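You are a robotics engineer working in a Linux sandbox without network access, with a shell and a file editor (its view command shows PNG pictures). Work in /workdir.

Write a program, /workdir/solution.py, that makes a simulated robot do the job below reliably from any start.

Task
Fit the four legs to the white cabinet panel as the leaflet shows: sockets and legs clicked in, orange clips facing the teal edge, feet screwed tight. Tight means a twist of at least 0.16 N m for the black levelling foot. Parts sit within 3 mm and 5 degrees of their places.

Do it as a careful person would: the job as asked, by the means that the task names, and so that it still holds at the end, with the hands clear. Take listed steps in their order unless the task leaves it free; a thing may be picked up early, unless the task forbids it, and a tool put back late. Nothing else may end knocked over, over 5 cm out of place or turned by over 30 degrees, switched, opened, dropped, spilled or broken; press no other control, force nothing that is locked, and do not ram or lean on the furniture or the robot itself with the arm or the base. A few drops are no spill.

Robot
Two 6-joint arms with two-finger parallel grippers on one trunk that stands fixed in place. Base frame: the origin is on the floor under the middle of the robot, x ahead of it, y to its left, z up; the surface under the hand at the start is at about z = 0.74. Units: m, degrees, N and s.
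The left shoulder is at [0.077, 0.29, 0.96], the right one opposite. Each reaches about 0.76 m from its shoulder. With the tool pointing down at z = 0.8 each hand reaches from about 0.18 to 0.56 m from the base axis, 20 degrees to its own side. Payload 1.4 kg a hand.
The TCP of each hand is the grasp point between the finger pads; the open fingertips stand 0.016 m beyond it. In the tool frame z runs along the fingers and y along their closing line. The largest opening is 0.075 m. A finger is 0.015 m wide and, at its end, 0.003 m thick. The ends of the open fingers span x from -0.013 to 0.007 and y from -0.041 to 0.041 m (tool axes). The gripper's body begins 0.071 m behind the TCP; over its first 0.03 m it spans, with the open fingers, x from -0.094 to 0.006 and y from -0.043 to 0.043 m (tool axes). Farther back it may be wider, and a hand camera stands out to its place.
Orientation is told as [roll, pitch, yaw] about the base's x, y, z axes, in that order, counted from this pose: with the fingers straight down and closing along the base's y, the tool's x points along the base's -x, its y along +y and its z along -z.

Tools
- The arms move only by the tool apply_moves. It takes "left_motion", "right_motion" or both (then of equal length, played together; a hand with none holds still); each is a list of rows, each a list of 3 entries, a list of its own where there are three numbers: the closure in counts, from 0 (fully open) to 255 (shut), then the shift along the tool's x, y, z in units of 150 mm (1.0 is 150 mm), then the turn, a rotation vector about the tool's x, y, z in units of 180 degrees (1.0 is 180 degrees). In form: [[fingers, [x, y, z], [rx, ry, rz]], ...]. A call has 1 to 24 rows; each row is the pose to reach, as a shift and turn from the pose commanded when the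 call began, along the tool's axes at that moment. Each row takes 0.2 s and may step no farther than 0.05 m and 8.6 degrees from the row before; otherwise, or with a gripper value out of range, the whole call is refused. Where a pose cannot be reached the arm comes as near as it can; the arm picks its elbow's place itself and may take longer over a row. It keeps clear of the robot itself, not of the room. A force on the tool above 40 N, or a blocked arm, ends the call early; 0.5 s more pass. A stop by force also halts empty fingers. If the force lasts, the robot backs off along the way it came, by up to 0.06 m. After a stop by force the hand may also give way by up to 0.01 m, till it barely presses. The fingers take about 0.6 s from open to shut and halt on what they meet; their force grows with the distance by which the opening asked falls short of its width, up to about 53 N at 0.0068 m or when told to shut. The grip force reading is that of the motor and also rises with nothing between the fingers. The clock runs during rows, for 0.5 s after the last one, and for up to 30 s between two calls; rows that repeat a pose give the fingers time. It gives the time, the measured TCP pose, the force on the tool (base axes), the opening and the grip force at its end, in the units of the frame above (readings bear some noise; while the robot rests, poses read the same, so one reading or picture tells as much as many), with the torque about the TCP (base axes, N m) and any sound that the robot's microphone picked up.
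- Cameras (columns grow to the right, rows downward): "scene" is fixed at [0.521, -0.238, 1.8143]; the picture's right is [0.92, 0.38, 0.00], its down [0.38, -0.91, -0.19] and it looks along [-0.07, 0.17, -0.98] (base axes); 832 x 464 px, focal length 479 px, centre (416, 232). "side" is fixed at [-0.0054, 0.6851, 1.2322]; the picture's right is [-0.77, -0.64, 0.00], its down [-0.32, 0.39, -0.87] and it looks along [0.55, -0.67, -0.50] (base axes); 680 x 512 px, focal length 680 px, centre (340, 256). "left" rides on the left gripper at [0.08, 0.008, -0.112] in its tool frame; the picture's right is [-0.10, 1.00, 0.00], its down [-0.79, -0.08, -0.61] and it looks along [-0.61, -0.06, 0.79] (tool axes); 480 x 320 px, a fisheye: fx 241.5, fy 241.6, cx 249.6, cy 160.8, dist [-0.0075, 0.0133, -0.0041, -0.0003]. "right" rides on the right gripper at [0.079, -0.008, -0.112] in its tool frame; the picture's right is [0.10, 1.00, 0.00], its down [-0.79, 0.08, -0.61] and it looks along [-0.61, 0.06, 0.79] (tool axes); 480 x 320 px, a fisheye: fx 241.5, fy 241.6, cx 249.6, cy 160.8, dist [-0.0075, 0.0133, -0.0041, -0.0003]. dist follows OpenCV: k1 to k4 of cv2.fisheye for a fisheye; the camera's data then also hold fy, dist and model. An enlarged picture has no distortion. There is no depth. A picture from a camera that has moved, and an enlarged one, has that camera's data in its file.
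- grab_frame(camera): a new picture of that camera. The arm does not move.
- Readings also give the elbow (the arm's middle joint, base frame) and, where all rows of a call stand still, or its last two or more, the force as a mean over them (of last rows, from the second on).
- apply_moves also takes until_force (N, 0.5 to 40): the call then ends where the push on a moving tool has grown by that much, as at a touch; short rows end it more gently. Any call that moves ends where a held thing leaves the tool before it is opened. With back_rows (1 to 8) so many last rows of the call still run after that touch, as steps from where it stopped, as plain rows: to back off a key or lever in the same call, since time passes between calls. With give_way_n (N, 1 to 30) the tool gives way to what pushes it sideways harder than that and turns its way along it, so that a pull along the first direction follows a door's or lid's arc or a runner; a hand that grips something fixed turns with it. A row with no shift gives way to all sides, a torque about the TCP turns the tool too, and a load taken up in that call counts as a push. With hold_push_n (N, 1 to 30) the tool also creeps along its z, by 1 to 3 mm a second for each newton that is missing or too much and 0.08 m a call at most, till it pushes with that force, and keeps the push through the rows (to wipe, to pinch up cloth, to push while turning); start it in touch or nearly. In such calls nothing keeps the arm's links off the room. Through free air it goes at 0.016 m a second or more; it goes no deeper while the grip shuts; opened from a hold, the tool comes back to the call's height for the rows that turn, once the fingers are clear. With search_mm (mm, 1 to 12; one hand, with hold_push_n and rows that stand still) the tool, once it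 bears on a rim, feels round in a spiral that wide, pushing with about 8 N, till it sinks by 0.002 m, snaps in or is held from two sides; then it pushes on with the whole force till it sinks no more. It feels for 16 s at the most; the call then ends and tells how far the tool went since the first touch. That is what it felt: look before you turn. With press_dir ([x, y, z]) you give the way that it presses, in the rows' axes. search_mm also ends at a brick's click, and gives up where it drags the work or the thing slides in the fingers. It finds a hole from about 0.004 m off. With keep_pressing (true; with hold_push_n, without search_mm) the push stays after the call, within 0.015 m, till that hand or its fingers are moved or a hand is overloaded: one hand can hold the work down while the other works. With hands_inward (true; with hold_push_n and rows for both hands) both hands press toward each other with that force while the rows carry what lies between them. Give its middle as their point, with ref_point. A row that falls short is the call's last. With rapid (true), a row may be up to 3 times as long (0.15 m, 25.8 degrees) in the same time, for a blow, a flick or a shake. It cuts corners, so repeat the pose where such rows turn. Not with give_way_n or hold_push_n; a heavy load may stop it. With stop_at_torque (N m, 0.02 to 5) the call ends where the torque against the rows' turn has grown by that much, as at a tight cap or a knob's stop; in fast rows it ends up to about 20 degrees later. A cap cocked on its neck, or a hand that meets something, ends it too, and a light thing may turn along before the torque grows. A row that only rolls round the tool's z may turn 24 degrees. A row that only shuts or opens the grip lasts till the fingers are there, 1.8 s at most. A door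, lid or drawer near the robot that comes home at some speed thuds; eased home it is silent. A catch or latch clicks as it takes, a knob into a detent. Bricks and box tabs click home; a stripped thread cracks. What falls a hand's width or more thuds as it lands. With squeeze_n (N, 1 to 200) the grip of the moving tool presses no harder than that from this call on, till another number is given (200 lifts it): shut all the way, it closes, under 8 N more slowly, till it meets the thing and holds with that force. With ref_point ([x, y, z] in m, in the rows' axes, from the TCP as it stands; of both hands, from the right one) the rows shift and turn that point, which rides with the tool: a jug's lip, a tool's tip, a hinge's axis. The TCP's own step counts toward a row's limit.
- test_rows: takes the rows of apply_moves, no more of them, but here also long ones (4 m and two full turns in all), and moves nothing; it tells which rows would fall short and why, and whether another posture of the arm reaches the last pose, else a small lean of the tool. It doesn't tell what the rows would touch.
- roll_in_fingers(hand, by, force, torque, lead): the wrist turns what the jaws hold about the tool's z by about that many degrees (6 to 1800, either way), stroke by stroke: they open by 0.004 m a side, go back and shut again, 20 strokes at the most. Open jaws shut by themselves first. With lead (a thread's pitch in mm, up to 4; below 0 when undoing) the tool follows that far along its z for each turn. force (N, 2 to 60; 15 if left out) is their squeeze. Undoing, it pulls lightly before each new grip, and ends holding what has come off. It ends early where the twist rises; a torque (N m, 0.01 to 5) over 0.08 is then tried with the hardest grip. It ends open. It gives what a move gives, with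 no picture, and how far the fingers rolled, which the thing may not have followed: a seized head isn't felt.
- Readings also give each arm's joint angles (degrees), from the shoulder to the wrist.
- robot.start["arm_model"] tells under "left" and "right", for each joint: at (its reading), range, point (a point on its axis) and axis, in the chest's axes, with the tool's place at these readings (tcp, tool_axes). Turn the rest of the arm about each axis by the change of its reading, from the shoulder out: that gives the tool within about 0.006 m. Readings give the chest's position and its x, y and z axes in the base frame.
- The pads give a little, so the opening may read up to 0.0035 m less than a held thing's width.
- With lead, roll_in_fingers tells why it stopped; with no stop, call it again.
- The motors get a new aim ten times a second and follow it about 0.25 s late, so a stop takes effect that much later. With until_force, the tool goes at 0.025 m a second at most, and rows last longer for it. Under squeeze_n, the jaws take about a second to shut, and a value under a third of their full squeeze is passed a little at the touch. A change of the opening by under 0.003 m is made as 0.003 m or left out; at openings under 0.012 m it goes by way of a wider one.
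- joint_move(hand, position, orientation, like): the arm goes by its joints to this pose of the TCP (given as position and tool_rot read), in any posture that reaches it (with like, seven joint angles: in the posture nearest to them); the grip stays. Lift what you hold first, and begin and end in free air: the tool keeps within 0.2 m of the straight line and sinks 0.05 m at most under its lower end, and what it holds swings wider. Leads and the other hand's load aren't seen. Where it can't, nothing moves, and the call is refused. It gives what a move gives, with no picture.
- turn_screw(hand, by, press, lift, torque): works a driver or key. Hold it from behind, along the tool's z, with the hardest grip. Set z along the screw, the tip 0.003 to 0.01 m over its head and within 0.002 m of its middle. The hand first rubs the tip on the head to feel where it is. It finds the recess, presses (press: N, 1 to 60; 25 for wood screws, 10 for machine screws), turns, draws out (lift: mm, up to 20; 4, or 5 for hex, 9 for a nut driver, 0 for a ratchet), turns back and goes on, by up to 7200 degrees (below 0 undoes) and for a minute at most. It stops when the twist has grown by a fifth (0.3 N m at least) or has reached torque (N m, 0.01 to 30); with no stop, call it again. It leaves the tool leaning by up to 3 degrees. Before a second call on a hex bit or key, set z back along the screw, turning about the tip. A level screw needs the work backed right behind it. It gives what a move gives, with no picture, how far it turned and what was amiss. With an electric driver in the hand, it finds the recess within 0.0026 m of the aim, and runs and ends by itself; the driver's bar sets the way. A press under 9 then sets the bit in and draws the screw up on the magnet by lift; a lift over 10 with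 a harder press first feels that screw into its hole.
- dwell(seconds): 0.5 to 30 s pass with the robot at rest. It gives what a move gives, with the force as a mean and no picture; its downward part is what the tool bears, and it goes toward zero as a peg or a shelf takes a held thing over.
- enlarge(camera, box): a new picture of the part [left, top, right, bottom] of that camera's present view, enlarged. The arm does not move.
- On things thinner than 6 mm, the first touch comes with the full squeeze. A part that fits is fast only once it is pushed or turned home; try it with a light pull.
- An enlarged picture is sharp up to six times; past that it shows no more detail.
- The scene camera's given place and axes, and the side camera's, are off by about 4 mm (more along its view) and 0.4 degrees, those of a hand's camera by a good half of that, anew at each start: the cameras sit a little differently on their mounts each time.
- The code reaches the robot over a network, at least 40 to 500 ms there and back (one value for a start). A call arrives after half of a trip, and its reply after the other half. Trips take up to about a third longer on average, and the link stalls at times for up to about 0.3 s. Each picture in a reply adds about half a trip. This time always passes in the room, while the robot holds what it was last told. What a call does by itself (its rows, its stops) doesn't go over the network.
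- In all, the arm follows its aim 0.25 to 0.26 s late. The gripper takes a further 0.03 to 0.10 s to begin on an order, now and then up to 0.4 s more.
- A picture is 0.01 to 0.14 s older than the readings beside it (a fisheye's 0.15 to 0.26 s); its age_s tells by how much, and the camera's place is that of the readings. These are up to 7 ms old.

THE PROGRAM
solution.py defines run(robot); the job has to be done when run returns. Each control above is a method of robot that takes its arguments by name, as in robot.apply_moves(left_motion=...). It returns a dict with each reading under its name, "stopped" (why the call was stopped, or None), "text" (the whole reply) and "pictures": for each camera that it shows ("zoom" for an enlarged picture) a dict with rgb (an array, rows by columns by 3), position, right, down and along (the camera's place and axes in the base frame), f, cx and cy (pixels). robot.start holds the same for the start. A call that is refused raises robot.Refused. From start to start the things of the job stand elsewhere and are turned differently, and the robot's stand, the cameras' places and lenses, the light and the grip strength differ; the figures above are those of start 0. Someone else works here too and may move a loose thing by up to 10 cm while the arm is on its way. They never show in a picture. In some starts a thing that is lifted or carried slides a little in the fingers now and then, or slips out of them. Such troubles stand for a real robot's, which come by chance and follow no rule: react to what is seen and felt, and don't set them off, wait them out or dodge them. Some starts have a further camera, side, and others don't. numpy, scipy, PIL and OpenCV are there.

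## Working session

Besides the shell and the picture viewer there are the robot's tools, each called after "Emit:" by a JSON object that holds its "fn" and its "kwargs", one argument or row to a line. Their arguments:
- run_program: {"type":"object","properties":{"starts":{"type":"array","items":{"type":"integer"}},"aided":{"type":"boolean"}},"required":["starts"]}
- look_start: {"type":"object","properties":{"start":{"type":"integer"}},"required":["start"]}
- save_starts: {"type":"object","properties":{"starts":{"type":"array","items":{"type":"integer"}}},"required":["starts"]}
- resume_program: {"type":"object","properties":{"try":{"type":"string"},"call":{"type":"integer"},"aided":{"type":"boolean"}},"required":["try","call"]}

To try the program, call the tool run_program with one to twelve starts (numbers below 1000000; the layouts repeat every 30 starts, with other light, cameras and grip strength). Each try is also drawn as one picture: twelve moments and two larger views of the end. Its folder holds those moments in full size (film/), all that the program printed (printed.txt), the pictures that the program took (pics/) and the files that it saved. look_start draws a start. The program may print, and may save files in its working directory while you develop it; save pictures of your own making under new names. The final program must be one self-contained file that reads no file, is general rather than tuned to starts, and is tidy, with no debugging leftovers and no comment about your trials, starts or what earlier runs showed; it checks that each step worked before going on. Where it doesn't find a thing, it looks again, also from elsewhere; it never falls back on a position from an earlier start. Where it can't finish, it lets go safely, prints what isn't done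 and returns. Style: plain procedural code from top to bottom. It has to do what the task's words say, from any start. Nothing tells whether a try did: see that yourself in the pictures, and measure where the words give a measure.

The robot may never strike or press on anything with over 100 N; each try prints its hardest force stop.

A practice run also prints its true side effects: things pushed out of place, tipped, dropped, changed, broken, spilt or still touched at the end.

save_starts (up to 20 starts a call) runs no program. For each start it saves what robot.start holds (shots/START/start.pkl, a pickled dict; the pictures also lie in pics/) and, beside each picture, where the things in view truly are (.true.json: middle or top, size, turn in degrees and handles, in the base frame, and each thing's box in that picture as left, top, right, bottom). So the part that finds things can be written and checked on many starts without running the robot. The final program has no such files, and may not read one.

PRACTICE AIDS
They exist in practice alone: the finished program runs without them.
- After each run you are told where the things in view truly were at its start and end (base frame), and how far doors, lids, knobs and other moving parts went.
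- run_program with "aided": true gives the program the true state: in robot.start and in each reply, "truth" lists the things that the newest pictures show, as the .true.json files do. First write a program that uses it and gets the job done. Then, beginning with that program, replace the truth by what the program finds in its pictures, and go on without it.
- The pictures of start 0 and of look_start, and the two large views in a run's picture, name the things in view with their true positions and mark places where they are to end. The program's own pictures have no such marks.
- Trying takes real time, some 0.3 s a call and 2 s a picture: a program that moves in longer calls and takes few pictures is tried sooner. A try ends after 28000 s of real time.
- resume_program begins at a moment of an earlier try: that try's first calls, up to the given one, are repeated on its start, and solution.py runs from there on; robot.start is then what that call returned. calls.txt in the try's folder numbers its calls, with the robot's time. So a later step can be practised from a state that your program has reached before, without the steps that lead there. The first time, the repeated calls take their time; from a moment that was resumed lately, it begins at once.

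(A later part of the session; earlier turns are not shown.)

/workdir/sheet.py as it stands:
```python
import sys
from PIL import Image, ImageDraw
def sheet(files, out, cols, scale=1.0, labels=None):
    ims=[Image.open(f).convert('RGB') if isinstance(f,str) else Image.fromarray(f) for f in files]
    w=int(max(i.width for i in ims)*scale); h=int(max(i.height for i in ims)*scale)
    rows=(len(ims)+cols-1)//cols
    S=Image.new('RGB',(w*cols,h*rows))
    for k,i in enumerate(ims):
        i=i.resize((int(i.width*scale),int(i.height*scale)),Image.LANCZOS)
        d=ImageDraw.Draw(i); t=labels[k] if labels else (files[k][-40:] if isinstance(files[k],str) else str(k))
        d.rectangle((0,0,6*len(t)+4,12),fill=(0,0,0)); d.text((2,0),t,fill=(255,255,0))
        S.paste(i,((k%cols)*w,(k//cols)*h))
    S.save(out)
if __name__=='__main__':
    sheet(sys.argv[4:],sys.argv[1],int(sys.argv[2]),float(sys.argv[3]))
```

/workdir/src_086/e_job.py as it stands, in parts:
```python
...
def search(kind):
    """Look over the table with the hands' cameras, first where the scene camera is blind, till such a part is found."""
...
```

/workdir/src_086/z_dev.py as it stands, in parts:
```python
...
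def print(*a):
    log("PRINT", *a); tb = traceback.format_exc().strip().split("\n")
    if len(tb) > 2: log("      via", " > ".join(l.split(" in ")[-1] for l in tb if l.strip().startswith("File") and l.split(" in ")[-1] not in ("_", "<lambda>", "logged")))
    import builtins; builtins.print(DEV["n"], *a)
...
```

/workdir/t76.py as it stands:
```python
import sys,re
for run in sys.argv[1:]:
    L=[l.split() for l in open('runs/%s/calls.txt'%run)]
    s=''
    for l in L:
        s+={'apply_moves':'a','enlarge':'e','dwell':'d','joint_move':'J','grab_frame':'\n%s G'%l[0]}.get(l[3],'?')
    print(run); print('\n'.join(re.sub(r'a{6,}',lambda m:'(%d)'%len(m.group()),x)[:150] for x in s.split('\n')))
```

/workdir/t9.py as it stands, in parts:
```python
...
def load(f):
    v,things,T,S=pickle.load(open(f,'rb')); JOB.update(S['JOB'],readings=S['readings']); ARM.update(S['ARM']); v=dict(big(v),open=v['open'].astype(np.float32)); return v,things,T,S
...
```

View /workdir/o.png

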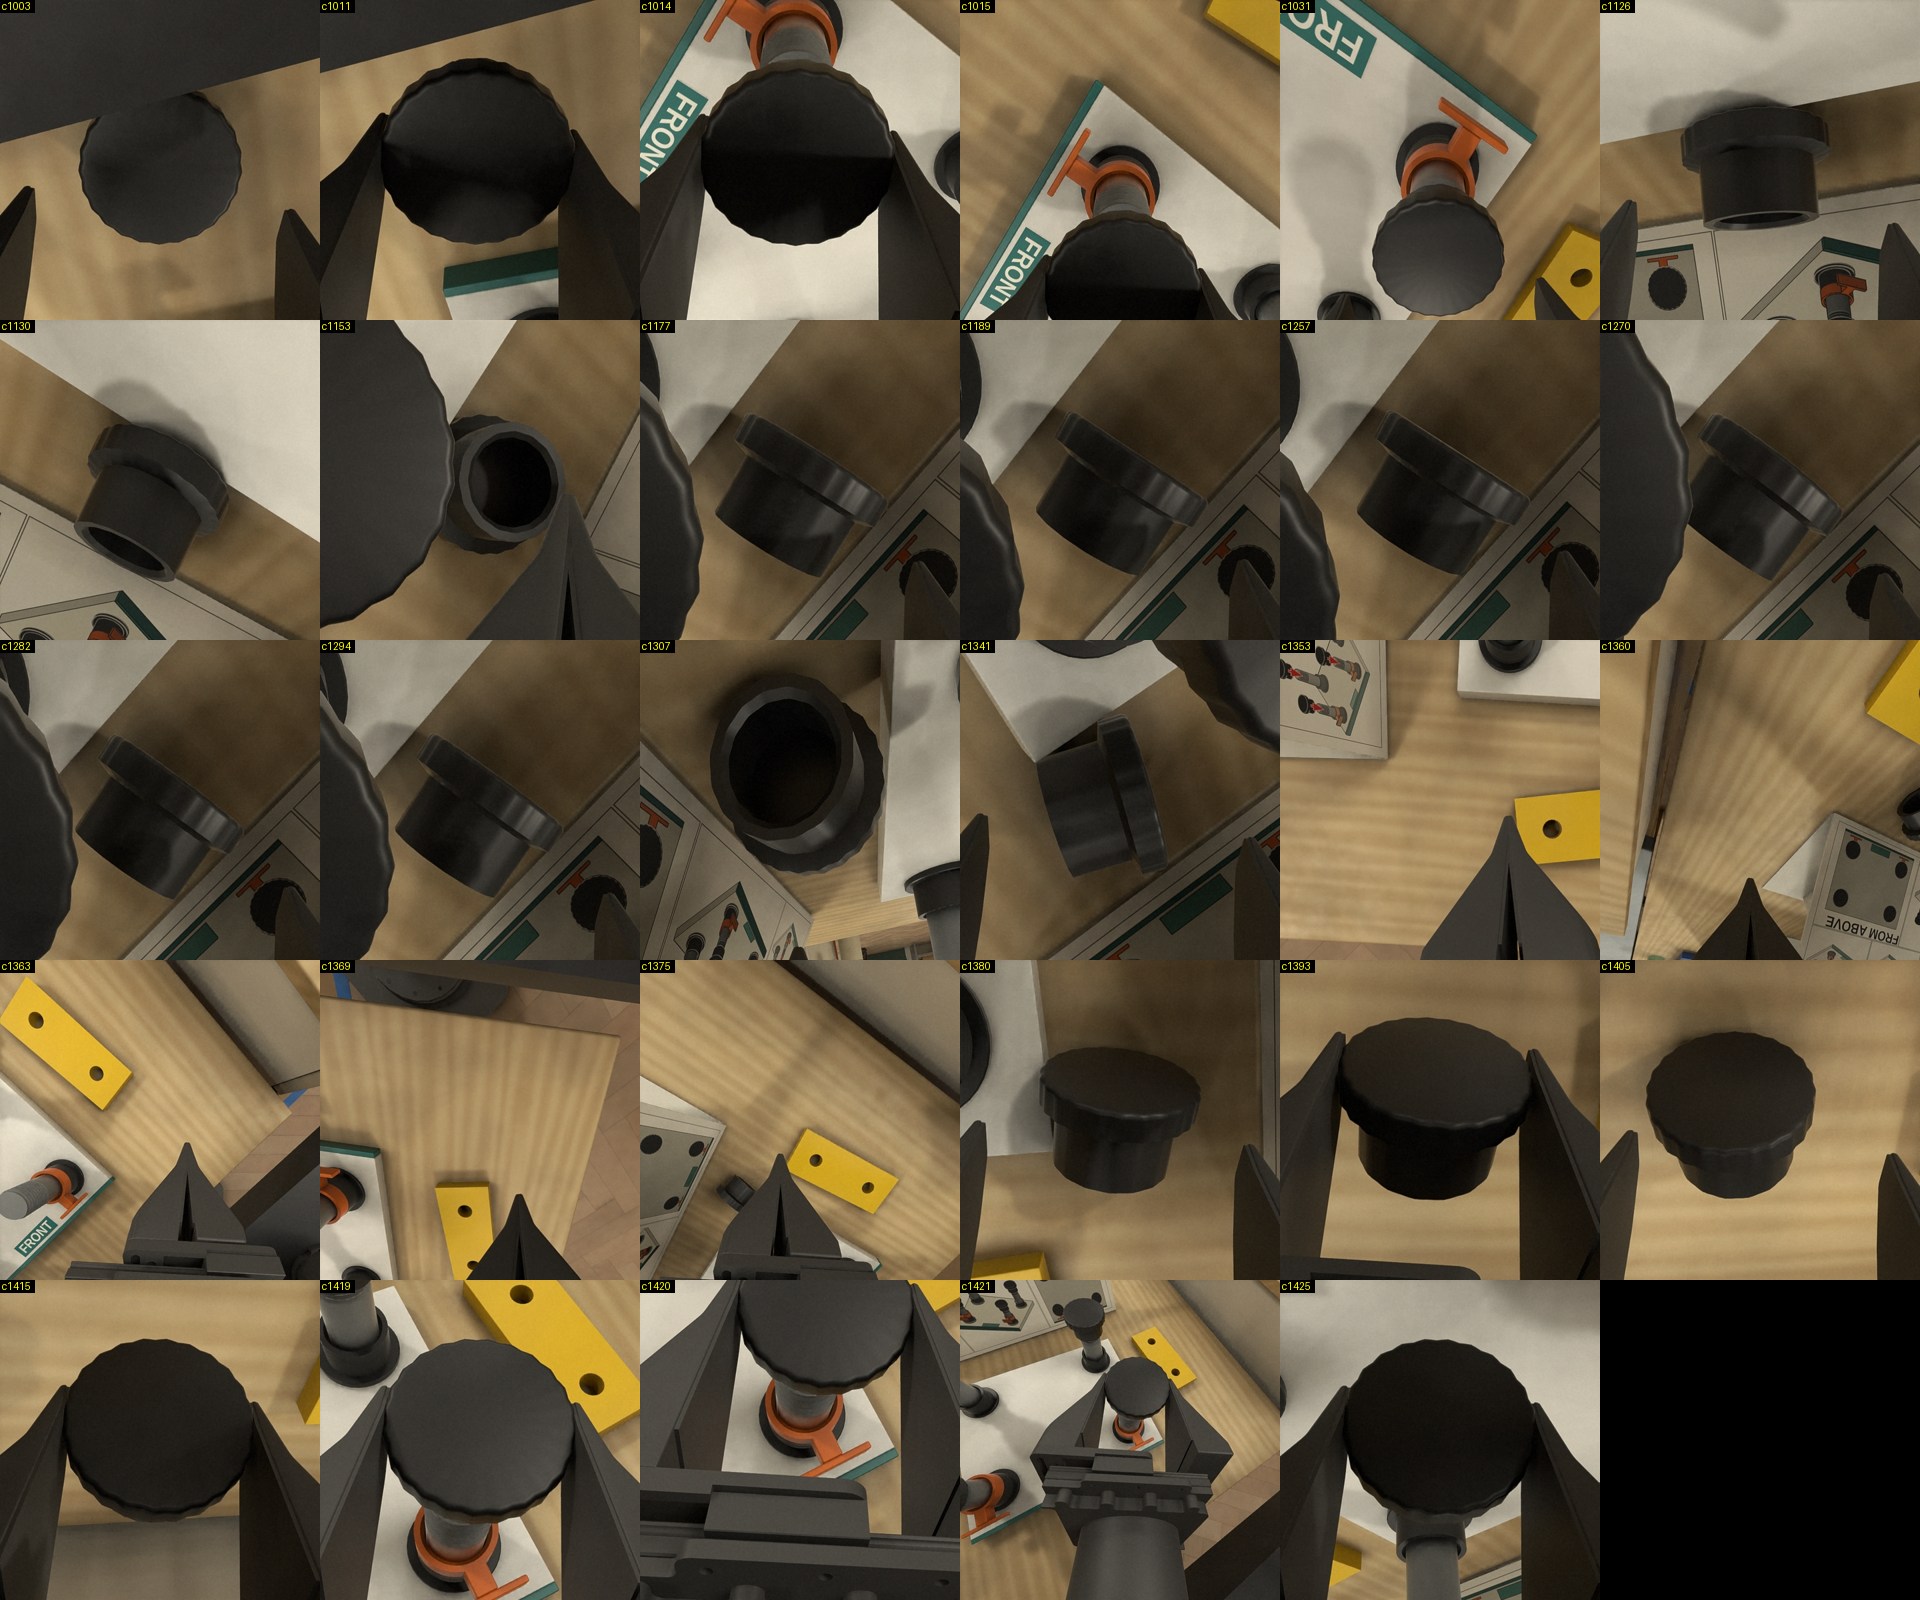

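```bash
cd /workdir && cat > t99.py <<'EOF'
import glob,re,sys,json
from sheet import sheet
from PIL import Image
import numpy as np
run=sys.argv[1]; lo,hi=int(sys.argv[2]),int(sys.argv[3]); sz=int(sys.argv[4]) if len(sys.argv)>4 else 400
L=[l.split() for l in open('runs/%s/calls.txt'%run)]
calls=[int(l[0]) for l in L if l[3] in('enlarge','grab_frame')]
fs=[f for f in sorted(glob.glob('runs/%s/pics/*.png'%run),key=lambda p:int(re.findall(r'/(\d+)_',p)[-1])) if ('zoom' in f or 'scene' in f) and '/000_' not in f]
out=[];lab=[]
for k,f in zip(calls,fs):
    z=json.load(open(f[:-4]+'.json')).get('position',[0,0,2])[2] if 'zoom' in f else 2
    if lo<=k<=hi and (z<1.5 or 'scene' in f):
        i=Image.open(f).convert('RGB'); i.thumbnail((sz,sz)); out.append(np.array(i)); lab.append('c%d %s'%(k,f.split('/')[-1][:-4]))
print(lab); sheet(out,'o.png',4,1.0,lab)
EOF
python t99.py 086_start332 679 745 440; sed -n 700,722p runs/086_start332/calls.txt | tr '\n' ';'; ls runs/086_start332/pics | sed -n 1,30p | tr '\n' ' '
```

```text
['c679 731_scene', 'c689 741_zoom', 'c701 753_zoom', 'c704 756_zoom', 'c705 757_zoom', 'c717 769_zoom', 'c721 774_scene', 'c731 784_zoom', 'c735 788_scene', 'c745 798_zoom']
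700 1264.6 s apply_moves;701 1264.9 s enlarge;702 1270.3 s apply_moves;703 1271.5 s dwell;704 1271.6 s enlarge;705 1272.2 s enlarge;706 1274.0 s apply_moves;707 1275.7 s apply_moves;708 1277.3 s apply_moves;709 1278.8 s apply_moves;710 1280.5 s apply_moves;711 1281.5 s apply_moves;712 1283.2 s apply_moves;713 1285.2 s apply_moves;714 1290.7 s apply_moves;715 1292.3 s apply_moves;716 1293.5 s dwell;717 1293.7 s enlarge;718 1298.8 s apply_moves;719 1300.3 s apply_moves;720 1301.1 s joint_move;721 1301.2 s grab_frame;722 1303.0 s enlarge;000_left.json 000_left.png 000_right.json 000_right.png 000_scene.json 000_scene.png 000_side.json 000_side.png 003_scene.json 003_scene.png 004_zoom.json 004_zoom.png 005_zoom.json 005_zoom.png 006_zoom.json 006_zoom.png 007_zoom.json 007_zoom.png 008_zoom.json 008_zoom.png 009_zoom.json 009_zoom.png 015_zoom.json 015_zoom.png 018_zoom.json 018_zoom.png 022_zoom.json 022_zoom.png 026_zoom.json 026_zoom.png 
```

View /workdir/o.png

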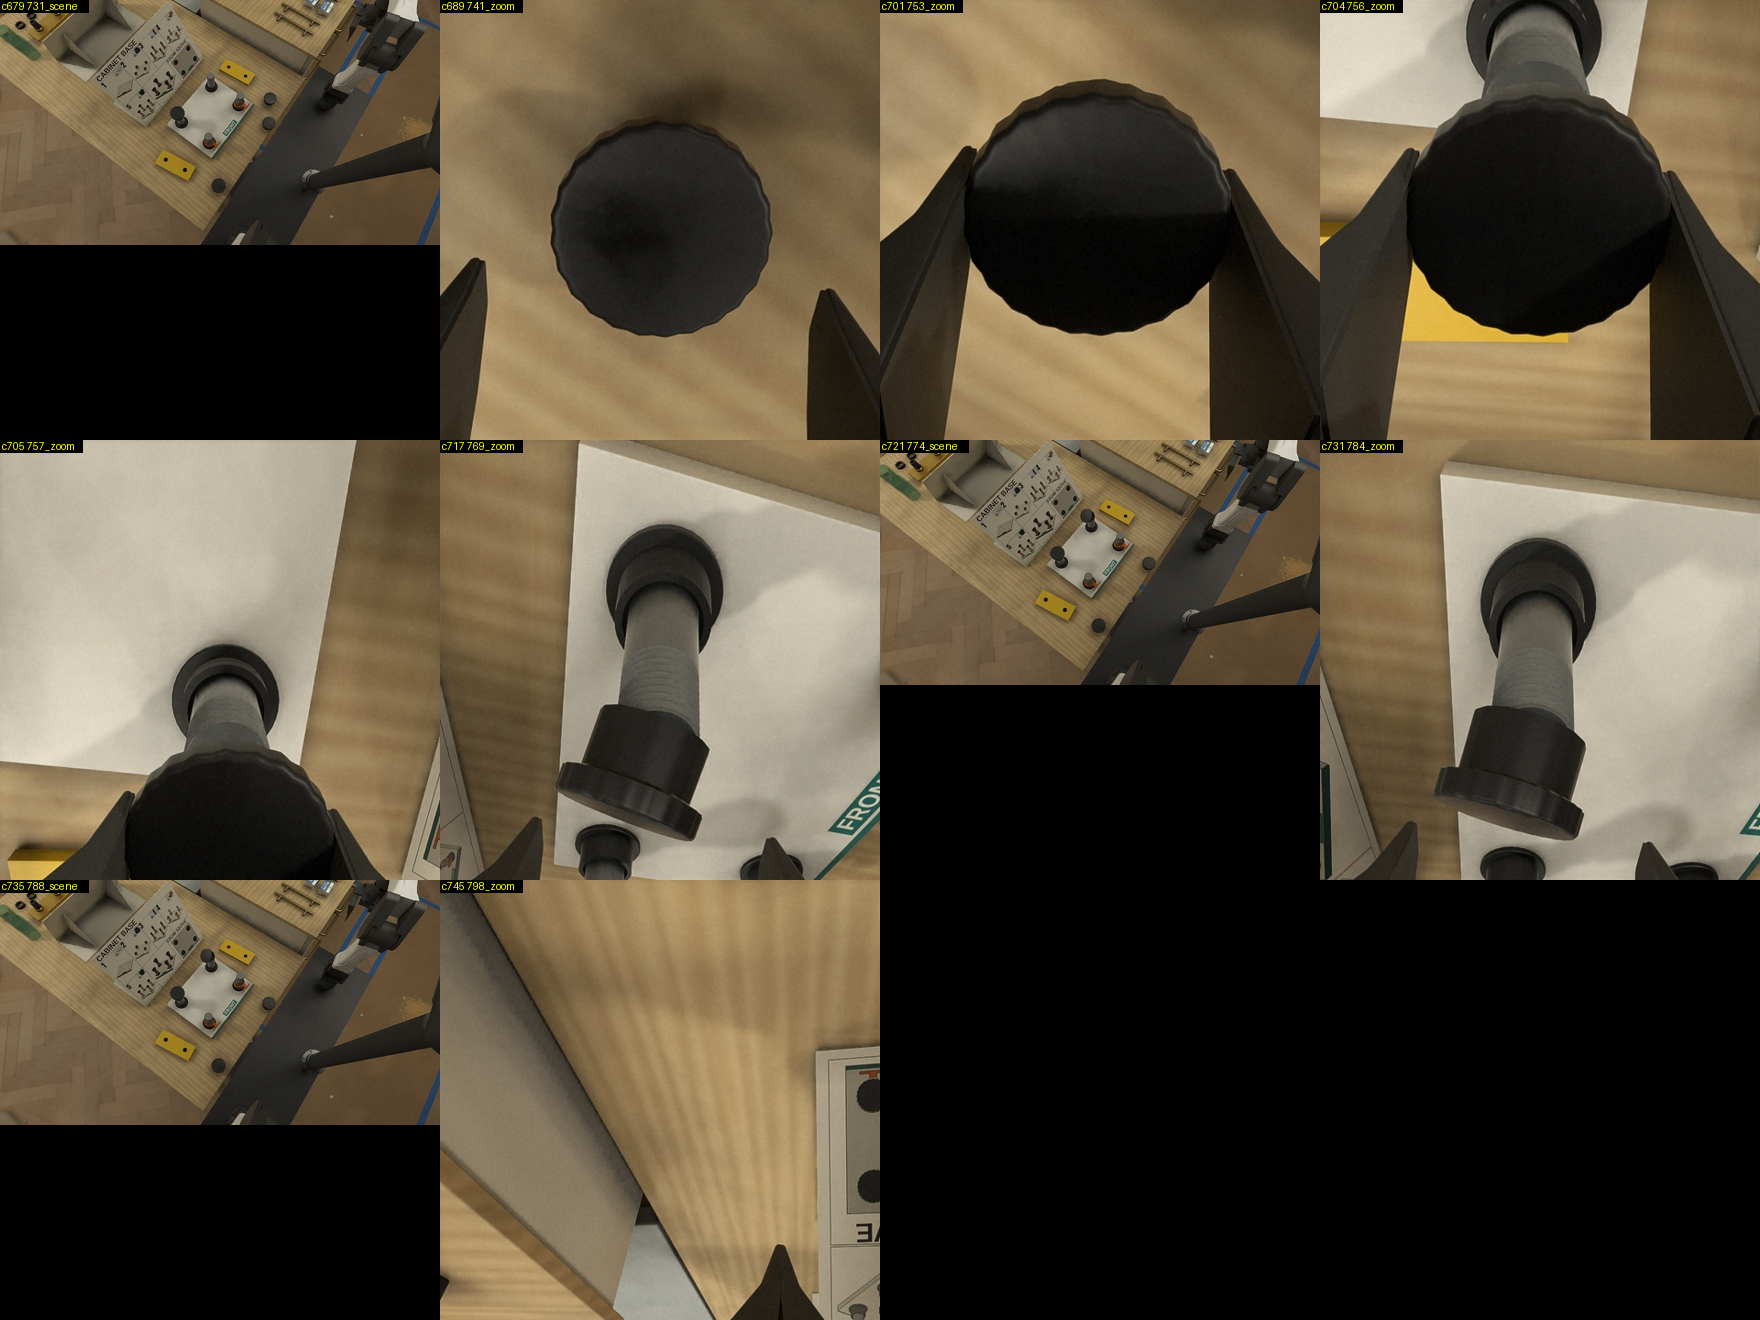

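```bash
cd /workdir && sed -n 120,182p src/z_dev.py; ./mk.sh 'DEV.update(verbose=1)'; python t76.py 086_start334 | cut -c1-140; grep -n "force" runs/086_start334/calls.txt | head
```

```text
    DEV["fits"] = []
    try: return old(hand, clip)
    finally:
        if len(DEV["fits"]) > 1 and DEV["fits"][1]["kind"] == "panel": DEV["fits"].pop(0)
        m = max(DEV["fits"][1:] or DEV["fits"], key=lambda f: f["merit"]); P = DEV["fits"][0]
        log("  at_clip", f"panel {P['share']:.2f} {P['outline']} clip {m['share']:.2f} {m['outline']} askew {heading(inverse(P['pose']) @ m['pose']) / DEG:.1f}", (carry(inverse(P["pose"]), m["pose"][:3, 3]) - HOLES[clip["hole"]]) * 1000, versus(m))
        keep(DEV["view"], "clip", [m, P])
@hook("parts_in")
def _(old, view, known):
    r = old(view, known)
    if "on_camera" in view: log("  search", [(p["kind"], (middle(p["kind"], p["pose"]) * 1000).round().tolist(), round(p["share"], 2)) for p in r]); keep(view, "search", r)
    return r
@hook("pushing")
def _(old, hand, tool, forces, *a):
    log("   push", max(forces), (tool_pose(hand)[:3, 3] - DEV.get("press", tool)[:3, 3]) * 1000); return old(hand, tool, forces, *a)
@hook("press")
def _(old, hand, tool, *a):
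    DEV["press"] = tool
    try: return old(hand, tool, *a)
    finally: DEV.pop("press"); log("   pressed", (tool_pose(hand)[:3, 3] - tool[:3, 3]) * 1000, f"tilt {np.arccos(-tool[2,2])/DEG:.0f}")
@hook("drive")
def _(old, hand, *a, **k):
    start = tool_pose(hand); r = old(hand, *a, **k)
    if "stop_at_torque" in k: log("   stroke", f"{-vector_of(tool_pose(hand) @ inverse(start))[5] / DEG:.0f}", "z", round(tool_pose(hand)[2, 3] * 1000, 1), "T", reading(hand, "torque")[2], "F", reading(hand, "wrist_force"))
    return r
@hook("screw_tight")
def _(old, foot):
    DEV["screwing"] = True
    try: old(foot)
    finally: DEV["screwing"] = False; log("  turned", round(foot.get("turned", 0) / DEG))
@hook("persist")
def _(old, step, *a):
    def logged(*a):
        log("STEP", a, "t", round(time.time() - DEV["t0"]))
        pickle.dump(state(), open(f"state_{DEV['n']:04d}.pkl", "wb"))
        if DEV["n"] >= DEV.get("stop", 1e9): raise KeyboardInterrupt
        step(*a)
    return old(logged, *a)
def print(*a):
    log("PRINT", *a); tb = traceback.format_exc().strip().split("\n")
    if len(tb) > 2: log("      via", " > ".join(l.split(" in ")[-1] for l in tb if l.strip().startswith("File") and l.split(" in ")[-1] not in ("_", "<lambda>", "logged")))
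    import builtins; builtins.print(DEV["n"], *a)
@hook("run")
def _(old, robot):
    try:
        if not DEV.get("resume") and "script" in DEV:
            begin(robot); persist(calibrate_arms); survey(); return DEV["script"]()
        if not DEV.get("resume"): return old(robot)
        S = pickle.load(open(DEV["resume"], "rb")); S = S[-1] if isinstance(S, tuple) else S; JOB.update(S["JOB"], robot=robot, readings=S["readings"]); ARM.update(S["ARM"]); [a["held"].setdefault("like", a["held"]["kind"]) for a in ARM.values() if a["held"]]; [(p.setdefault("presses", 0), p.setdefault("turned", 0.0)) for p in JOB["fitted"]]; DEV.update(off=S["off"], n=S["n"])
        if DEV.get("survey"): survey()
        if "script" in DEV: return DEV["script"]()
        todo = [s for s in fitting_order() if not any((p["kind"], p["hole"]) == s and p.get("fast") for p in JOB["fitted"])]
        while todo and persist(fit_part, *todo[0]): todo.pop(0)
        if not todo: persist(check_clips)
        persist(leave)
    except KeyboardInterrupt: pass
    finally: log("END t", round(time.time() - DEV["t0"]))
@hook("stays_in")
def _(old, hand, tool, rim, snaps):
    d = (tool_pose(hand)[:3, 3] - rim[:3, 3]) * 1000; r = old(hand, tool, rim, snaps); log("  stays_in", r, d); return r
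@hook("comes_free")
def _(old, hand, tool):
    r = old(hand, tool); log("  comes_free", r, (tool_pose(hand)[:3, 3] - tool[:3, 3]) * 1000); return r
2399 solution.py
086_start334
JJ
3 GeeeeeeaadeadeadeadeadeadeadeadeadeadeaJaadeadeadeadeadeadeadeadeadeadeaJ
76 Geeeeeeadae(9)eadee(10)J
112 Geeeeeeadae(6)eadee(11)J
146 Geeeeeeaade(6)eadee(12)J
181 Geeeeeeadeaaaaaeadee(30)J
232 Geeeeeeaade(8)eeadeee(10)de(10)J
281 Geeeeeeaade(6)eeaadeeee(10)de(7)J
327 Geeeeeeaadae(11)eaadeee(12)de(6)J
378 Geeeeeeadae(6)JaaaJ
400 Geeeeeeadae(9)dee(7)Jaadae(10)eadeeee(9)de(7)J
472 Geeeeeeadaeaaaaaeadee(11)JaadeaaJ
512 Geeeeeeaddae(9)eadee(12)deaaJ
555 Geeeeeeaadae(6)eadee(10)de(96)J(11)JaaaaaJ
705 Geeeeeeadae(7)eadee(8)de(109)J(8)JaaaaaJ
863 GeeeeeeadeaJ
875 Geeeeeeade(6)eadee(8)de(75)J(7)J(6)J
997 Geeeeeeade(8)eadee(13)de(86)J(7)JaaaaaJ
1136 GeeeeeeaaadeadeaJ
1153 Geeeeee
```

Emit:
{"fn": "run_program", "kwargs": {
  "starts": [332,334],
  "aided": true
}}

```text
start 332: the program ran to its end; ended at 1923 s after 1035 calls; force stops 0; side effects: none; picture: runs/087_start332/film.png
truly, at the start (base frame, m): white cabinet panel middle [0.432, -0.029, 0.749], turned -92.0 degrees; orange plinth clip middle [0.563, 0.221, 0.748], turned 175.0 degrees; orange plinth clip middle [0.649, -0.358, 0.748], turned -112.0 degrees; black leg socket middle [0.377, 0.227, 0.764], turned -82.0 degrees; grey cabinet leg middle [0.238, 0.315, 0.756], turned -106.0 degrees; black levelling foot middle [0.229, 0.2, 0.757], turned 158.0 degrees; black leg socket middle [0.411, -0.27, 0.764], turned -87.0 degrees; grey cabinet leg middle [0.491, -0.4, 0.756], turned 140.0 degrees; black levelling foot middle [0.204, -0.132, 0.757], turned 45.0 degrees; black leg socket middle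 [0.466, 0.239, 0.764], turned -82.0 degrees; grey cabinet leg middle [0.498, 0.35, 0.756], turned 43.0 degrees; black levelling foot middle [0.344, 0.333, 0.757], turned -34.0 degrees; black leg socket middle [0.569, -0.257, 0.76], turned 153.0 degrees; grey cabinet leg middle [0.378, -0.365, 0.756], turned -74.0 degrees; black levelling foot middle [0.259, -0.233, 0.757], turned -172.0 degrees; bar handle middle [0.351, -0.517, 0.894], turned -91.0 degrees
truly, at the end (base frame, m): white cabinet panel middle [0.428, -0.029, 0.749], turned -92.0 degrees; orange plinth clip middle [0.349, 0.079, 0.794], turned -91.0 degrees; orange plinth clip middle [0.343, -0.13, 0.794], turned -93.0 degrees; black leg socket middle [0.359, 0.079, 0.766], turned -80.0 degrees; grey cabinet leg middle [0.359, 0.079, 0.813], turned -168.0 degrees; black levelling foot middle [0.359, 0.079, 0.859], turned -59.0 degrees; black leg socket middle [0.502, -0.136, 0.766], turned -84.0 degrees; grey cabinet leg middle [0.352, -0.131, 0.813], turned 122.0 degrees; black levelling foot middle [0.352, -0.131, 0.859], turned 23.0 degrees; black leg socket middle [0.509, 0.074, 0.766], turned -78.0 degrees; grey cabinet leg middle [0.509, 0.074, 0.813], turned 95.0 degrees; black levelling foot middle [0.509, 0.074, 0.859], turned -136.0 degrees; black leg socket middle [0.352, -0.131, 0.766], turned -115.0 degrees; grey cabinet leg middle [0.502, -0.136, 0.813], turned -98.0 degrees; black levelling foot middle [0.502, -0.136, 0.859], turned 52.0 degrees; shelf pin box middle [0.274, -0.668, 0.903], turned -86.0 degrees
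1035 All done.

start 334: the program ran to its end; ended at 2480 s after 1407 calls; force stops 0; side effects: none; picture: runs/087_start334/film.png
truly, at the start (base frame, m): white cabinet panel middle [0.491, 0.014, 0.749], turned -86.0 degrees; orange plinth clip middle [0.639, 0.359, 0.748], turned -4.0 degrees; orange plinth clip middle [0.593, -0.327, 0.748], turned -122.0 degrees; black leg socket middle [0.372, 0.219, 0.76], turned 88.0 degrees; grey cabinet leg middle [0.526, 0.304, 0.756], turned 80.0 degrees; black levelling foot middle [0.343, 0.321, 0.757], turned -106.0 degrees; black leg socket middle [0.461, -0.2, 0.764], turned -87.0 degrees; grey cabinet leg middle [0.34, -0.228, 0.756], turned 106.0 degrees; black levelling foot middle [0.302, -0.326, 0.757], turned -78.0 degrees; black leg socket middle [0.53, 0.235, 0.764], turned -87.0 degrees; grey cabinet leg middle [0.292, 0.049, 0.756], turned 40.0 degrees; black levelling foot middle [0.442, 0.383, 0.757], turned -144.0 degrees; black leg socket middle [0.647, -0.227, 0.76], turned -162.0 degrees; grey cabinet leg middle [0.473, -0.297, 0.756], turned 46.0 degrees; black levelling foot middle [0.293, -0.137, 0.757], turned 69.0 degrees; bar handle middle [0.401, -0.467, 0.894], turned -91.0 degrees
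truly, at the end (base frame, m): white cabinet panel middle [0.484, 0.006, 0.749], turned -90.0 degrees; orange plinth clip middle [0.403, 0.11, 0.794], turned -90.0 degrees; orange plinth clip middle [0.405, -0.099, 0.794], turned -91.0 degrees; black leg socket middle [0.412, 0.111, 0.766], turned 163.0 degrees; grey cabinet leg middle [0.562, 0.111, 0.813], turned 118.0 degrees; black levelling foot middle [0.412, 0.111, 0.859], turned 61.0 degrees; black leg socket middle [0.563, -0.099, 0.766], turned 13.0 degrees; grey cabinet leg middle [0.563, -0.099, 0.813], turned -149.0 degrees; black levelling foot middle [0.413, -0.099, 0.859], turned 36.0 degrees; black leg socket middle [0.562, 0.111, 0.766], turned -69.0 degrees; grey cabinet leg middle [0.413, -0.099, 0.813], turned 162.0 degrees; black levelling foot middle [0.562, 0.111, 0.859], turned 161.0 degrees; black leg socket middle [0.413, -0.099, 0.766], turned -50.0 degrees; grey cabinet leg middle [0.412, 0.111, 0.813], turned 176.0 degrees; black levelling foot middle [0.563, -0.099, 0.859], turned 8.0 degrees; shelf pin box middle [0.324, -0.618, 0.903], turned -86.0 degrees
295 Setback: the left arm stopped: stopped in row 5 (left hand): the held thing left the tool; the commanded pose is now the measured one.
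949 Setback: the foot does not go in.
1407 All done.
```

```bash
cd /workdir && cp solution_086.py solution.py && grep -n "STEP\|PRINT\|END\|via" runs/087_start332/log.txt | cut -c1-120 | tail -22; grep -n "STEP\|PRINT\|END\|via" runs/087_start334/log.txt | cut -c1-160 | tail -24
```

```text
2:9 STEP () t 12
6:83 STEP ('socket', 0) t 77
27:118 STEP ('socket', 1) t 125
47:151 STEP ('socket', 2) t 167
69:184 STEP ('socket', 3) t 218
95:230 STEP ('leg', 0) t 286
121:275 STEP ('leg', 1) t 347
147:323 STEP ('leg', 2) t 411
170:363 STEP ('leg', 3) t 460
207:427 STEP ('clip', 2) t 540
229:471 STEP ('clip', 3) t 604
247:516 STEP ('foot', 0) t 675
293:648 STEP ('foot', 1) t 1113
337:770 STEP ('foot', 2) t 1538
381:894 STEP ('foot', 3) t 1942
425:1012 STEP () t 2323
429:1035 STEP () t 2349
430:1035 PRINT All done.
431:1035 END t 2349
6:82 STEP ('socket', 1) t 78
27:118 STEP ('socket', 0) t 133
48:150 STEP ('socket', 3) t 175
77:201 STEP ('socket', 2) t 246
99:234 STEP ('leg', 1) t 293
127:283 STEP ('leg', 0) t 367
135:295 PRINT Setback: the left arm stopped: stopped in row 5 (left hand): the held thing left the tool; the commanded pose is now the measured one.
136:295       via persist > fit_part > pick > steer > nudge > move
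138:304 STEP ('leg', 0) t 390
164:354 STEP ('leg', 3) t 454
190:403 STEP ('leg', 2) t 530
226:474 STEP ('clip', 3) t 626
244:517 STEP ('clip', 2) t 689
266:567 STEP ('foot', 1) t 776
316:714 STEP ('foot', 0) t 1221
430:949 PRINT Setback: the foot does not go in.
431:949       via persist > fit_part > insert
437:971 STEP ('foot', 0) t 2208
488:1134 STEP ('foot', 3) t 2682
532:1257 STEP ('foot', 2) t 3053
576:1384 STEP () t 3409
580:1407 STEP () t 3431
581:1407 PRINT All done.
582:1407 END t 3431
```

```bash
cd /workdir && cat src/a_core.py | sed -n 175,346p
```

```text
    return np.moveaxis(outward, -1, 0) * (wanted - gained)


def true_links(hand, q, errors=None):
    """Where the arm truly is when its motors read q."""
    errors = ARM[hand]["errors"] if errors is None else errors
    base = shift(*-shortfall(hand, q, errors)) @ mount(hand, errors)
    return base[..., None, :, :] @ links(hand, q + errors[:6] + sag(hand, q, errors))


def motor_angles(hand, tool, force=None, point=(0, 0, 0)):
    """What to tell the motors so that the tool truly gets there and presses with that force at that point of it.

    For a pose out of reach, all angles lie far beyond their ranges.
    """
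    errors, short = ARM[hand]["errors"], np.zeros(3)
    for _ in range(7):
        q = joints(hand, inverse(mount(hand, errors)) @ shift(*short) @ tool)
        short = shortfall(hand, q - errors[:6], errors)
    aim = q - errors[:6] - sag(hand, q, errors)
    if force is not None:
        frames = links(hand, q)
        aim += torques(frames, carry(frames[..., 6, :, :], point), force) * (1 / STIFFNESS + SAG)
    return np.where(q[..., 2:3] > ELBOW_BEND + 1e-6, aim, -np.pi)


# ---------------------------------------------------------------- talking to the robot

def ask(control, **arguments):
    """Call the robot and keep its latest readings and what it heard."""
    reply = getattr(JOB["robot"], control)(**arguments)
    if "left_position" in reply:
        JOB["readings"] = reply
    JOB["snaps"] += "snap" in str(reply.get("heard", ""))
    return reply


def reading(hand, name):
    return np.array(JOB["readings"][f"{hand}_{name}"])


def read_pose(hand):
    pose = shift(*reading(hand, "position"))
    pose[:3, :3] = Rotation.from_euler("xyz", reading(hand, "tool_rot"), degrees=True).as_matrix()
    return pose @ pointing(0, 0)


def read_angles(hand):
    return joints(hand, read_pose(hand))


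def tool_pose(hand):
    return true_links(hand, read_angles(hand))[6]


def small_steps(hand, waypoints, pace):
    """Joint angles, one set a row, along straight lines in joint space through the waypoints."""
    rows, last = [], ARM[hand]["aim"]
    for q in waypoints:
        poses = links(hand, np.linspace(last, q, 13))[:, 6]
        moves = vector_of(inverse(poses[:-1]) @ poses[1:])
        count = max(12 * length(moves[:, :3]).max() / 0.047, 12 * length(moves[:, 3:]).max() / (8.2 * DEG),
                    np.abs(q - last)[:3].max() / (6.5 * DEG))
        rows += list(np.linspace(last, q, max(int(np.ceil(count / pace)), 1) + 1)[1:])
        last = q
    return rows


def drive(hand, waypoints, pace=1.0, rest=0, **options):
    """Move through the waypoints (motor angles). Returns why the arm stopped early, or None."""
    arm = ARM[hand]
    if slack(np.array(waypoints)).min() < -30 * DEG:
        raise Setback(f"the {hand} arm does not reach there")
    todo = small_steps(hand, np.clip(waypoints, JOINT_LOW, JOINT_HIGH), pace)
    todo += todo[-1:] * rest
    while todo:
        moves = vector_of(inverse(links(hand, arm["aim"])[6]) @ links(hand, np.array(todo[:24]))[:, 6])
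        count = int(np.argmax(np.append(length(moves[:, 3:]) > 170 * DEG, True)))
        rows = [[arm["fingers"], (move[:3] / 0.15).tolist(), (move[3:] / np.pi).tolist()] for move in moves[:count]]
        reply = ask("apply_moves", **{hand + "_motion": rows}, **options)
        trouble = reply["stopped"] or next((key for key in reply if "out of reach" in key), None)
        if trouble:
            # The aim that rows count from is now unknown, so set it anew.
            joint_move(hand, np.clip(read_angles(hand), JOINT_LOW + DEG / 4, JOINT_HIGH - DEG / 4))
            return trouble
        arm["aim"], todo = todo[count - 1], todo[count:]
    return None


def move(hand, waypoints, pace=1.0, rest=0):
    trouble = drive(hand, waypoints, pace, rest)
    if trouble:
        raise Setback(f"the {hand} arm stopped: {trouble}")


def set_fingers(hand, gap):
    """Open to that gap, or with 0 shut with the full force."""
    counts = int(round(255 * (1 - gap / FULL_GAP)))
    if counts != ARM[hand]["fingers"]:
        ARM[hand]["fingers"] = counts
        drive(hand, [ARM[hand]["aim"]], rest=3)


def gap_of(hand):
    return float(reading(hand, "finger_gap"))


def joint_move(hand, q):
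    pose = links(hand, q)[6]
    angles = Rotation.from_matrix((pose @ pointing(0, 0))[:3, :3]).as_euler("xyz", degrees=True)
    reply = ask("joint_move", hand=hand, position=pose[:3, 3].tolist(), orientation=angles.tolist())
    ARM[hand]["aim"] = read_angles(hand) if reply["stopped"] else q


# ---------------------------------------------------------------- pictures

def camera_pose(picture):
    pose = shift(*picture["position"])
    pose[:3, :3] = np.array([picture["right"], picture["down"], picture["along"]]).T
    return pose


def view_of(picture, pose):
    return {"rgb": np.asarray(picture["rgb"], np.float32), "pose": pose, "f": picture["f"],
            "centre": np.array([picture["cx"], picture["cy"]]), "hidden": []}


def project(view, points):
    seen = carry(inverse(view["pose"]), points)
    return seen[..., :2] / np.maximum(seen[..., 2:], 1e-3) * view["f"] + view["centre"]


def sample(image, pixels):
    """Image values at pixel positions of shape (rows, columns, 2)."""
    pixels = (pixels - 0.5).astype(np.float32)
    return cv2.remap(image, pixels[..., 0], pixels[..., 1], cv2.INTER_LINEAR, borderMode=cv2.BORDER_REPLICATE)


def within(view, pixels, margin=2):
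    return ((pixels > margin) & (pixels < np.array(view["rgb"].shape[1::-1]) - margin)).all(-1)


def scene_view(box=None):
    if box is None:
        picture = ask("grab_frame", camera="scene")["pictures"]["scene"]
    else:
        picture = ask("enlarge", camera="scene", box=[int(round(edge)) for edge in box])["pictures"]["zoom"]
    return view_of(picture, shift(z=JOB["scene_lift"]) @ camera_pose(picture))


def fisheye_pixels(hand, tool, points):
    lens = ARM[hand]["lens"]
    seen = carry(inverse(tool @ ARM[hand]["camera"]), points)
    return unit(seen[..., :2]) * np.arctan2(length(seen[..., :2]), seen[..., 2])[..., None] * lens[0] + lens[1:]


def hand_view(hand, points, margin=8):
    """An enlarged picture from the hand's camera that takes in these points."""
    arm = ARM[hand]
    pixels = fisheye_pixels(hand, tool_pose(hand), points)
    low = np.clip(pixels.min(0) - margin, (70, 0), (350, 240))
    high = np.clip(pixels.max(0) + margin, low + 80, (430, 320))
    picture = ask("enlarge", camera=hand, box=[int(edge) for edge in (*low, *high)])["pictures"]["zoom"]
    tool, on_camera = tool_pose(hand), inverse(read_pose(hand) @ arm["camera"]) @ camera_pose(picture)
    on_camera[:3, 3] = 0
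    view = view_of(picture, tool @ arm["camera"] @ pose_of(arm["errors"][18:]) @ on_camera)
    view["on_camera"] = on_camera
    for side in (-1, 1):
        finger = [(x, side * (gap_of(hand) / 2 + y), z) for x, z, thick in FINGER for y in (-0.002, thick + 0.002)]
        view["hidden"].append(project(view, carry(tool, finger)))
    view["hidden"] += [project(view, carry(tool, box_corners(box))) for box in GRIPPER_BOXES]
    return view
```

```bash
cd /workdir && python t99.py 086_start332 1167 1345 100 ; cat runs/086_start332/pics/769_zoom.json | head -c 600; echo; sed -n 316,430p runs/087_start334/log.txt | grep -v "steer" | cut -c1-150 | head -60; ls runs/087_start332/s_*.pkl | tail -7
```

```text
['c1167 1227_scene', 'c1177 1237_zoom', 'c1180 1240_scene', 'c1189 1249_zoom', 'c1192 1252_scene', 'c1202 1262_zoom', 'c1205 1265_zoom', 'c1209 1269_zoom', 'c1216 1276_zoom', 'c1219 1279_zoom', 'c1222 1282_zoom', 'c1225 1285_zoom', 'c1231 1291_zoom', 'c1234 1294_zoom', 'c1239 1299_zoom', 'c1244 1304_zoom', 'c1247 1308_scene', 'c1257 1318_zoom', 'c1261 1322_scene', 'c1270 1331_zoom', 'c1273 1334_scene', 'c1282 1343_zoom', 'c1285 1346_scene', 'c1294 1355_zoom', 'c1297 1358_scene', 'c1307 1368_zoom', 'c1331 1392_scene', 'c1341 1402_zoom', 'c1344 1405_scene']
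{"position": [0.5253, -0.251, 0.9937], "right": [-0.9722, -0.2168, -0.0885], "down": [-0.1785, 0.4413, 0.8794], "along": [-0.1517, 0.8707, -0.4678], "f": 513.4, "cx": 232.7, "cy": 498.5, "age_s": 0.218}
714 STEP ('foot', 0) t 1221
714  plan left 0.7 [441.  383.1 755.9] tilt 0 
718   look_at share 0.98 found 125 moved [-0.3 -0.6  3.1] 0deg err[-0.3 -0.3  2. ] tilt 0/0
723   shut 0.0546 tilt 30
726   in_hand share 0.77 found 79 moved [ 0.6 -0.1 -1.1] [ 0.   0.1 -0. ] err[-0.8 -1.1  1.8] tilt 1/1
729   in_hand share 0.95 found 74 moved [ 2.2  0.2 -6.1] [-0.  -0.1  0. ] err[-6.6  1.5  3.8] tilt 0/0
730   at_hole share 1.00 found 72 moved [-1.5 -2.  -0.1] [ 0.1  0.1 -0. ] | leg 0.72 141 top [-0.5 -0.2  0.2] tilt 0.3
738    push 5 [ 0.2 -0.4  3.2]
740   enters False [ 0.2 -1.4  3.4] tilt 30
740   stays_in False [ 0.2 -1.4  3.4]
745    push 5 [ 1.2 -0.3  2.9]
747   enters False [ 1.3 -1.   3.7] tilt 30
747   stays_in False [ 1.3 -1.   3.7]
753    push 5 [ 2.5 -0.8  3. ]
755   enters False [ 2.7 -0.9  3.5] tilt 30
755   stays_in False [ 2.7 -0.9  3.5]
760    push 5 [ 0.7 -0.2  3. ]
762   enters False [ 0.1 -2.9  3. ] tilt 30
762   stays_in False [ 0.1 -2.9  3. ]
767    push 5 [1.7 0.3 2.3]
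769   enters False [ 1.5 -0.4  3.1] tilt 30
769   stays_in False [ 1.5 -0.4  3.1]
773   in_hand share 0.94 found 71 moved [ 1.8  0.3 -6. ] [ 0. -0. -0.] err[-8.4  5.5  8.7] tilt 1/4
774   at_hole share 1.00 found 74 moved [-0.6  0.2  0.3] [0.2 0.  0.3] | leg 0.75 142 top [ 0.3 -0.7 -0.5] tilt 0.5
779    push 5 [ 2.1 -0.6  6.7]
781   enters False [ 1.5 -3.1  8.1] tilt 30
781   stays_in False [ 1.5 -3.1  8.1]
786    push 5 [ 2.9 -1.1  6.7]
788   enters False [ 3.5 -1.4  7.1] tilt 30
788   stays_in False [ 3.5 -1.4  7.1]
793    push 5 [ 3.4 -2.   6.5]
795   enters False [ 2.8 -3.   6.9] tilt 30
795   stays_in False [ 2.8 -3.   6.9]
800    push 5 [ 0.7 -1.6  5.9]
802   enters False [ 0.3 -3.2  6.4] tilt 30
802   stays_in False [ 0.3 -3.2  6.4]
807    push 5 [-0.5  1.2  5. ]
809   enters False [0.2 3.3 5.7] tilt 30
809   stays_in False [0.2 3.3 5.7]
814    push 5 [-2.1 -0.5  3.8]
816   enters False [-2.8 -0.4  4.2] tilt 30
816   stays_in False [-2.8 -0.4  4.2]
821    push 5 [-0.7  0.2  1.8]
823   enters False [-2.2 -0.5  2.7] tilt 30
823   stays_in False [-2.2 -0.5  2.7]
831    push 5 [-3.   1.7  3.2]
833   enters False [-2.3  4.4  3.4] tilt 30
833   stays_in False [-2.3  4.4  3.4]
837   in_hand share 0.84 found 69 moved [ 0.2 -0.4 -1.9] [-0.  0.  0.] err[-10.4   2.8   9.3] tilt 1/13
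838   at_hole share 1.00 found 69 moved [-1.5 -1.4  0. ] [0.2 0.1 0.1] | leg 0.74 141 top [ 0.6 -0.7 -0.3] tilt 0.8
843    push 5 [-2.4  1.1  3.1]
845   enters False [-3.5  1.8  3.8] tilt 30
845   stays_in False [-3.5  1.8  3.8]
853    push 5 [-2.4  1.8  2.8]
855   enters False [-2.8  3.3  3.8] tilt 30
855   stays_in False [-2.8  3.3  3.8]
864    push 5 [ 4.9 -0.5  6.5]
866   enters False [ 4.  -1.9  5.9] tilt 30
866   stays_in False [ 4.  -1.9  5.9]
871    push 5 [-0.8  0.6  2.7]
runs/087_start332/s_0471.pkl
runs/087_start332/s_0516.pkl
runs/087_start332/s_0648.pkl
runs/087_start332/s_0770.pkl
runs/087_start332/s_0894.pkl
runs/087_start332/s_1012.pkl
runs/087_start332/s_1035.pkl
```

```bash
cd /workdir && python - <<'EOF'
from sheet import sheet
from PIL import Image
import numpy as np
fs=['runs/087_start334/z_%04d_hand.jpg'%n for n in (726,729,773,837)]
sheet([np.array(Image.open(f)) for f in fs],'o.png',4,1.0,[f[-13:] for f in fs])
EOF
python - <<'EOF'
import glob,re
import numpy as np
rows=[]
for f in sorted(glob.glob('/workdir/runs/0[4-8]*/log.txt')):
    kind=None
    for l in open(f):
        m=re.search(r"STEP \('(\w+)'",l)
        if m: kind=m.group(1)
        m=re.search(r"^(\d+)\s+in_hand share (\S+) found (\d+) moved \[(.*?)\] \[(.*?)\] err\[(.*?)\] tilt (\d+)/(\d+)",l)
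        if m and kind=='foot':
            mv=np.array(m.group(4).split(),float); e=np.array(m.group(6).split(),float)
            rows.append((f.split('/')[-2],int(m.group(1)),float(m.group(2)),mv,e,m.group(7),m.group(8)))
print(len(rows))
for r in rows:
    if np.linalg.norm(r[3])>3.5: print(r)
EOF
```

```text
353
('043_start160', 1075, 0.42, array([ 2.3,  0.2, -2.8]), array([-2.6, -0.4,  2.3]), '5', '0')
('052_start203', 840, 0.93, array([-0.1,  2.9, -3. ]), array([-4.6, -1.3,  5.2]), '0', '1')
('052_start203', 880, 0.88, array([ 1.4,  3.3, -6.4]), array([-6.9,  1.2,  4.5]), '1', '0')
('052_start204', 982, 1.0, array([2.8, 1.4, 1.7]), array([ 0.2, -1.7, -2.8]), '1', '0')
('052_start204', 1113, 0.89, array([0.1, 0. , 8.1]), array([ 1.7, -0.3, -0.5]), '0', '2')
('052_start220', 839, 0.46, array([-4.4, -0.7,  2.3]), array([ 1.4,  0.5, -3.3]), '1', '1')
('058_start212', 676, 0.95, array([-4.5, -0.1,  4.6]), array([ 0.3, -2.7, -6.6]), '0', '0')
('058_start212', 919, 0.98, array([ 0. ,  0.5, -3.7]), array([-1.9, -0.5,  1.5]), '0', '1')
('062_start221', 620, 0.64, array([ 8.3, -2.1, -4.1]), array([-14.2,   1.6,   1.3]), '74', '91')
('087_start334', 729, 0.95, array([ 2.2,  0.2, -6.1]), array([-6.6,  1.5,  3.8]), '0', '0')
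('087_start334', 773, 0.94, array([ 1.8,  0.3, -6. ]), array([-8.4,  5.5,  8.7]), '1', '4')
('087_start334', 952, 0.95, array([-1.4, -0. ,  5.2]), array([-7.8,  0.1,  5.1]), '9', '12')
```

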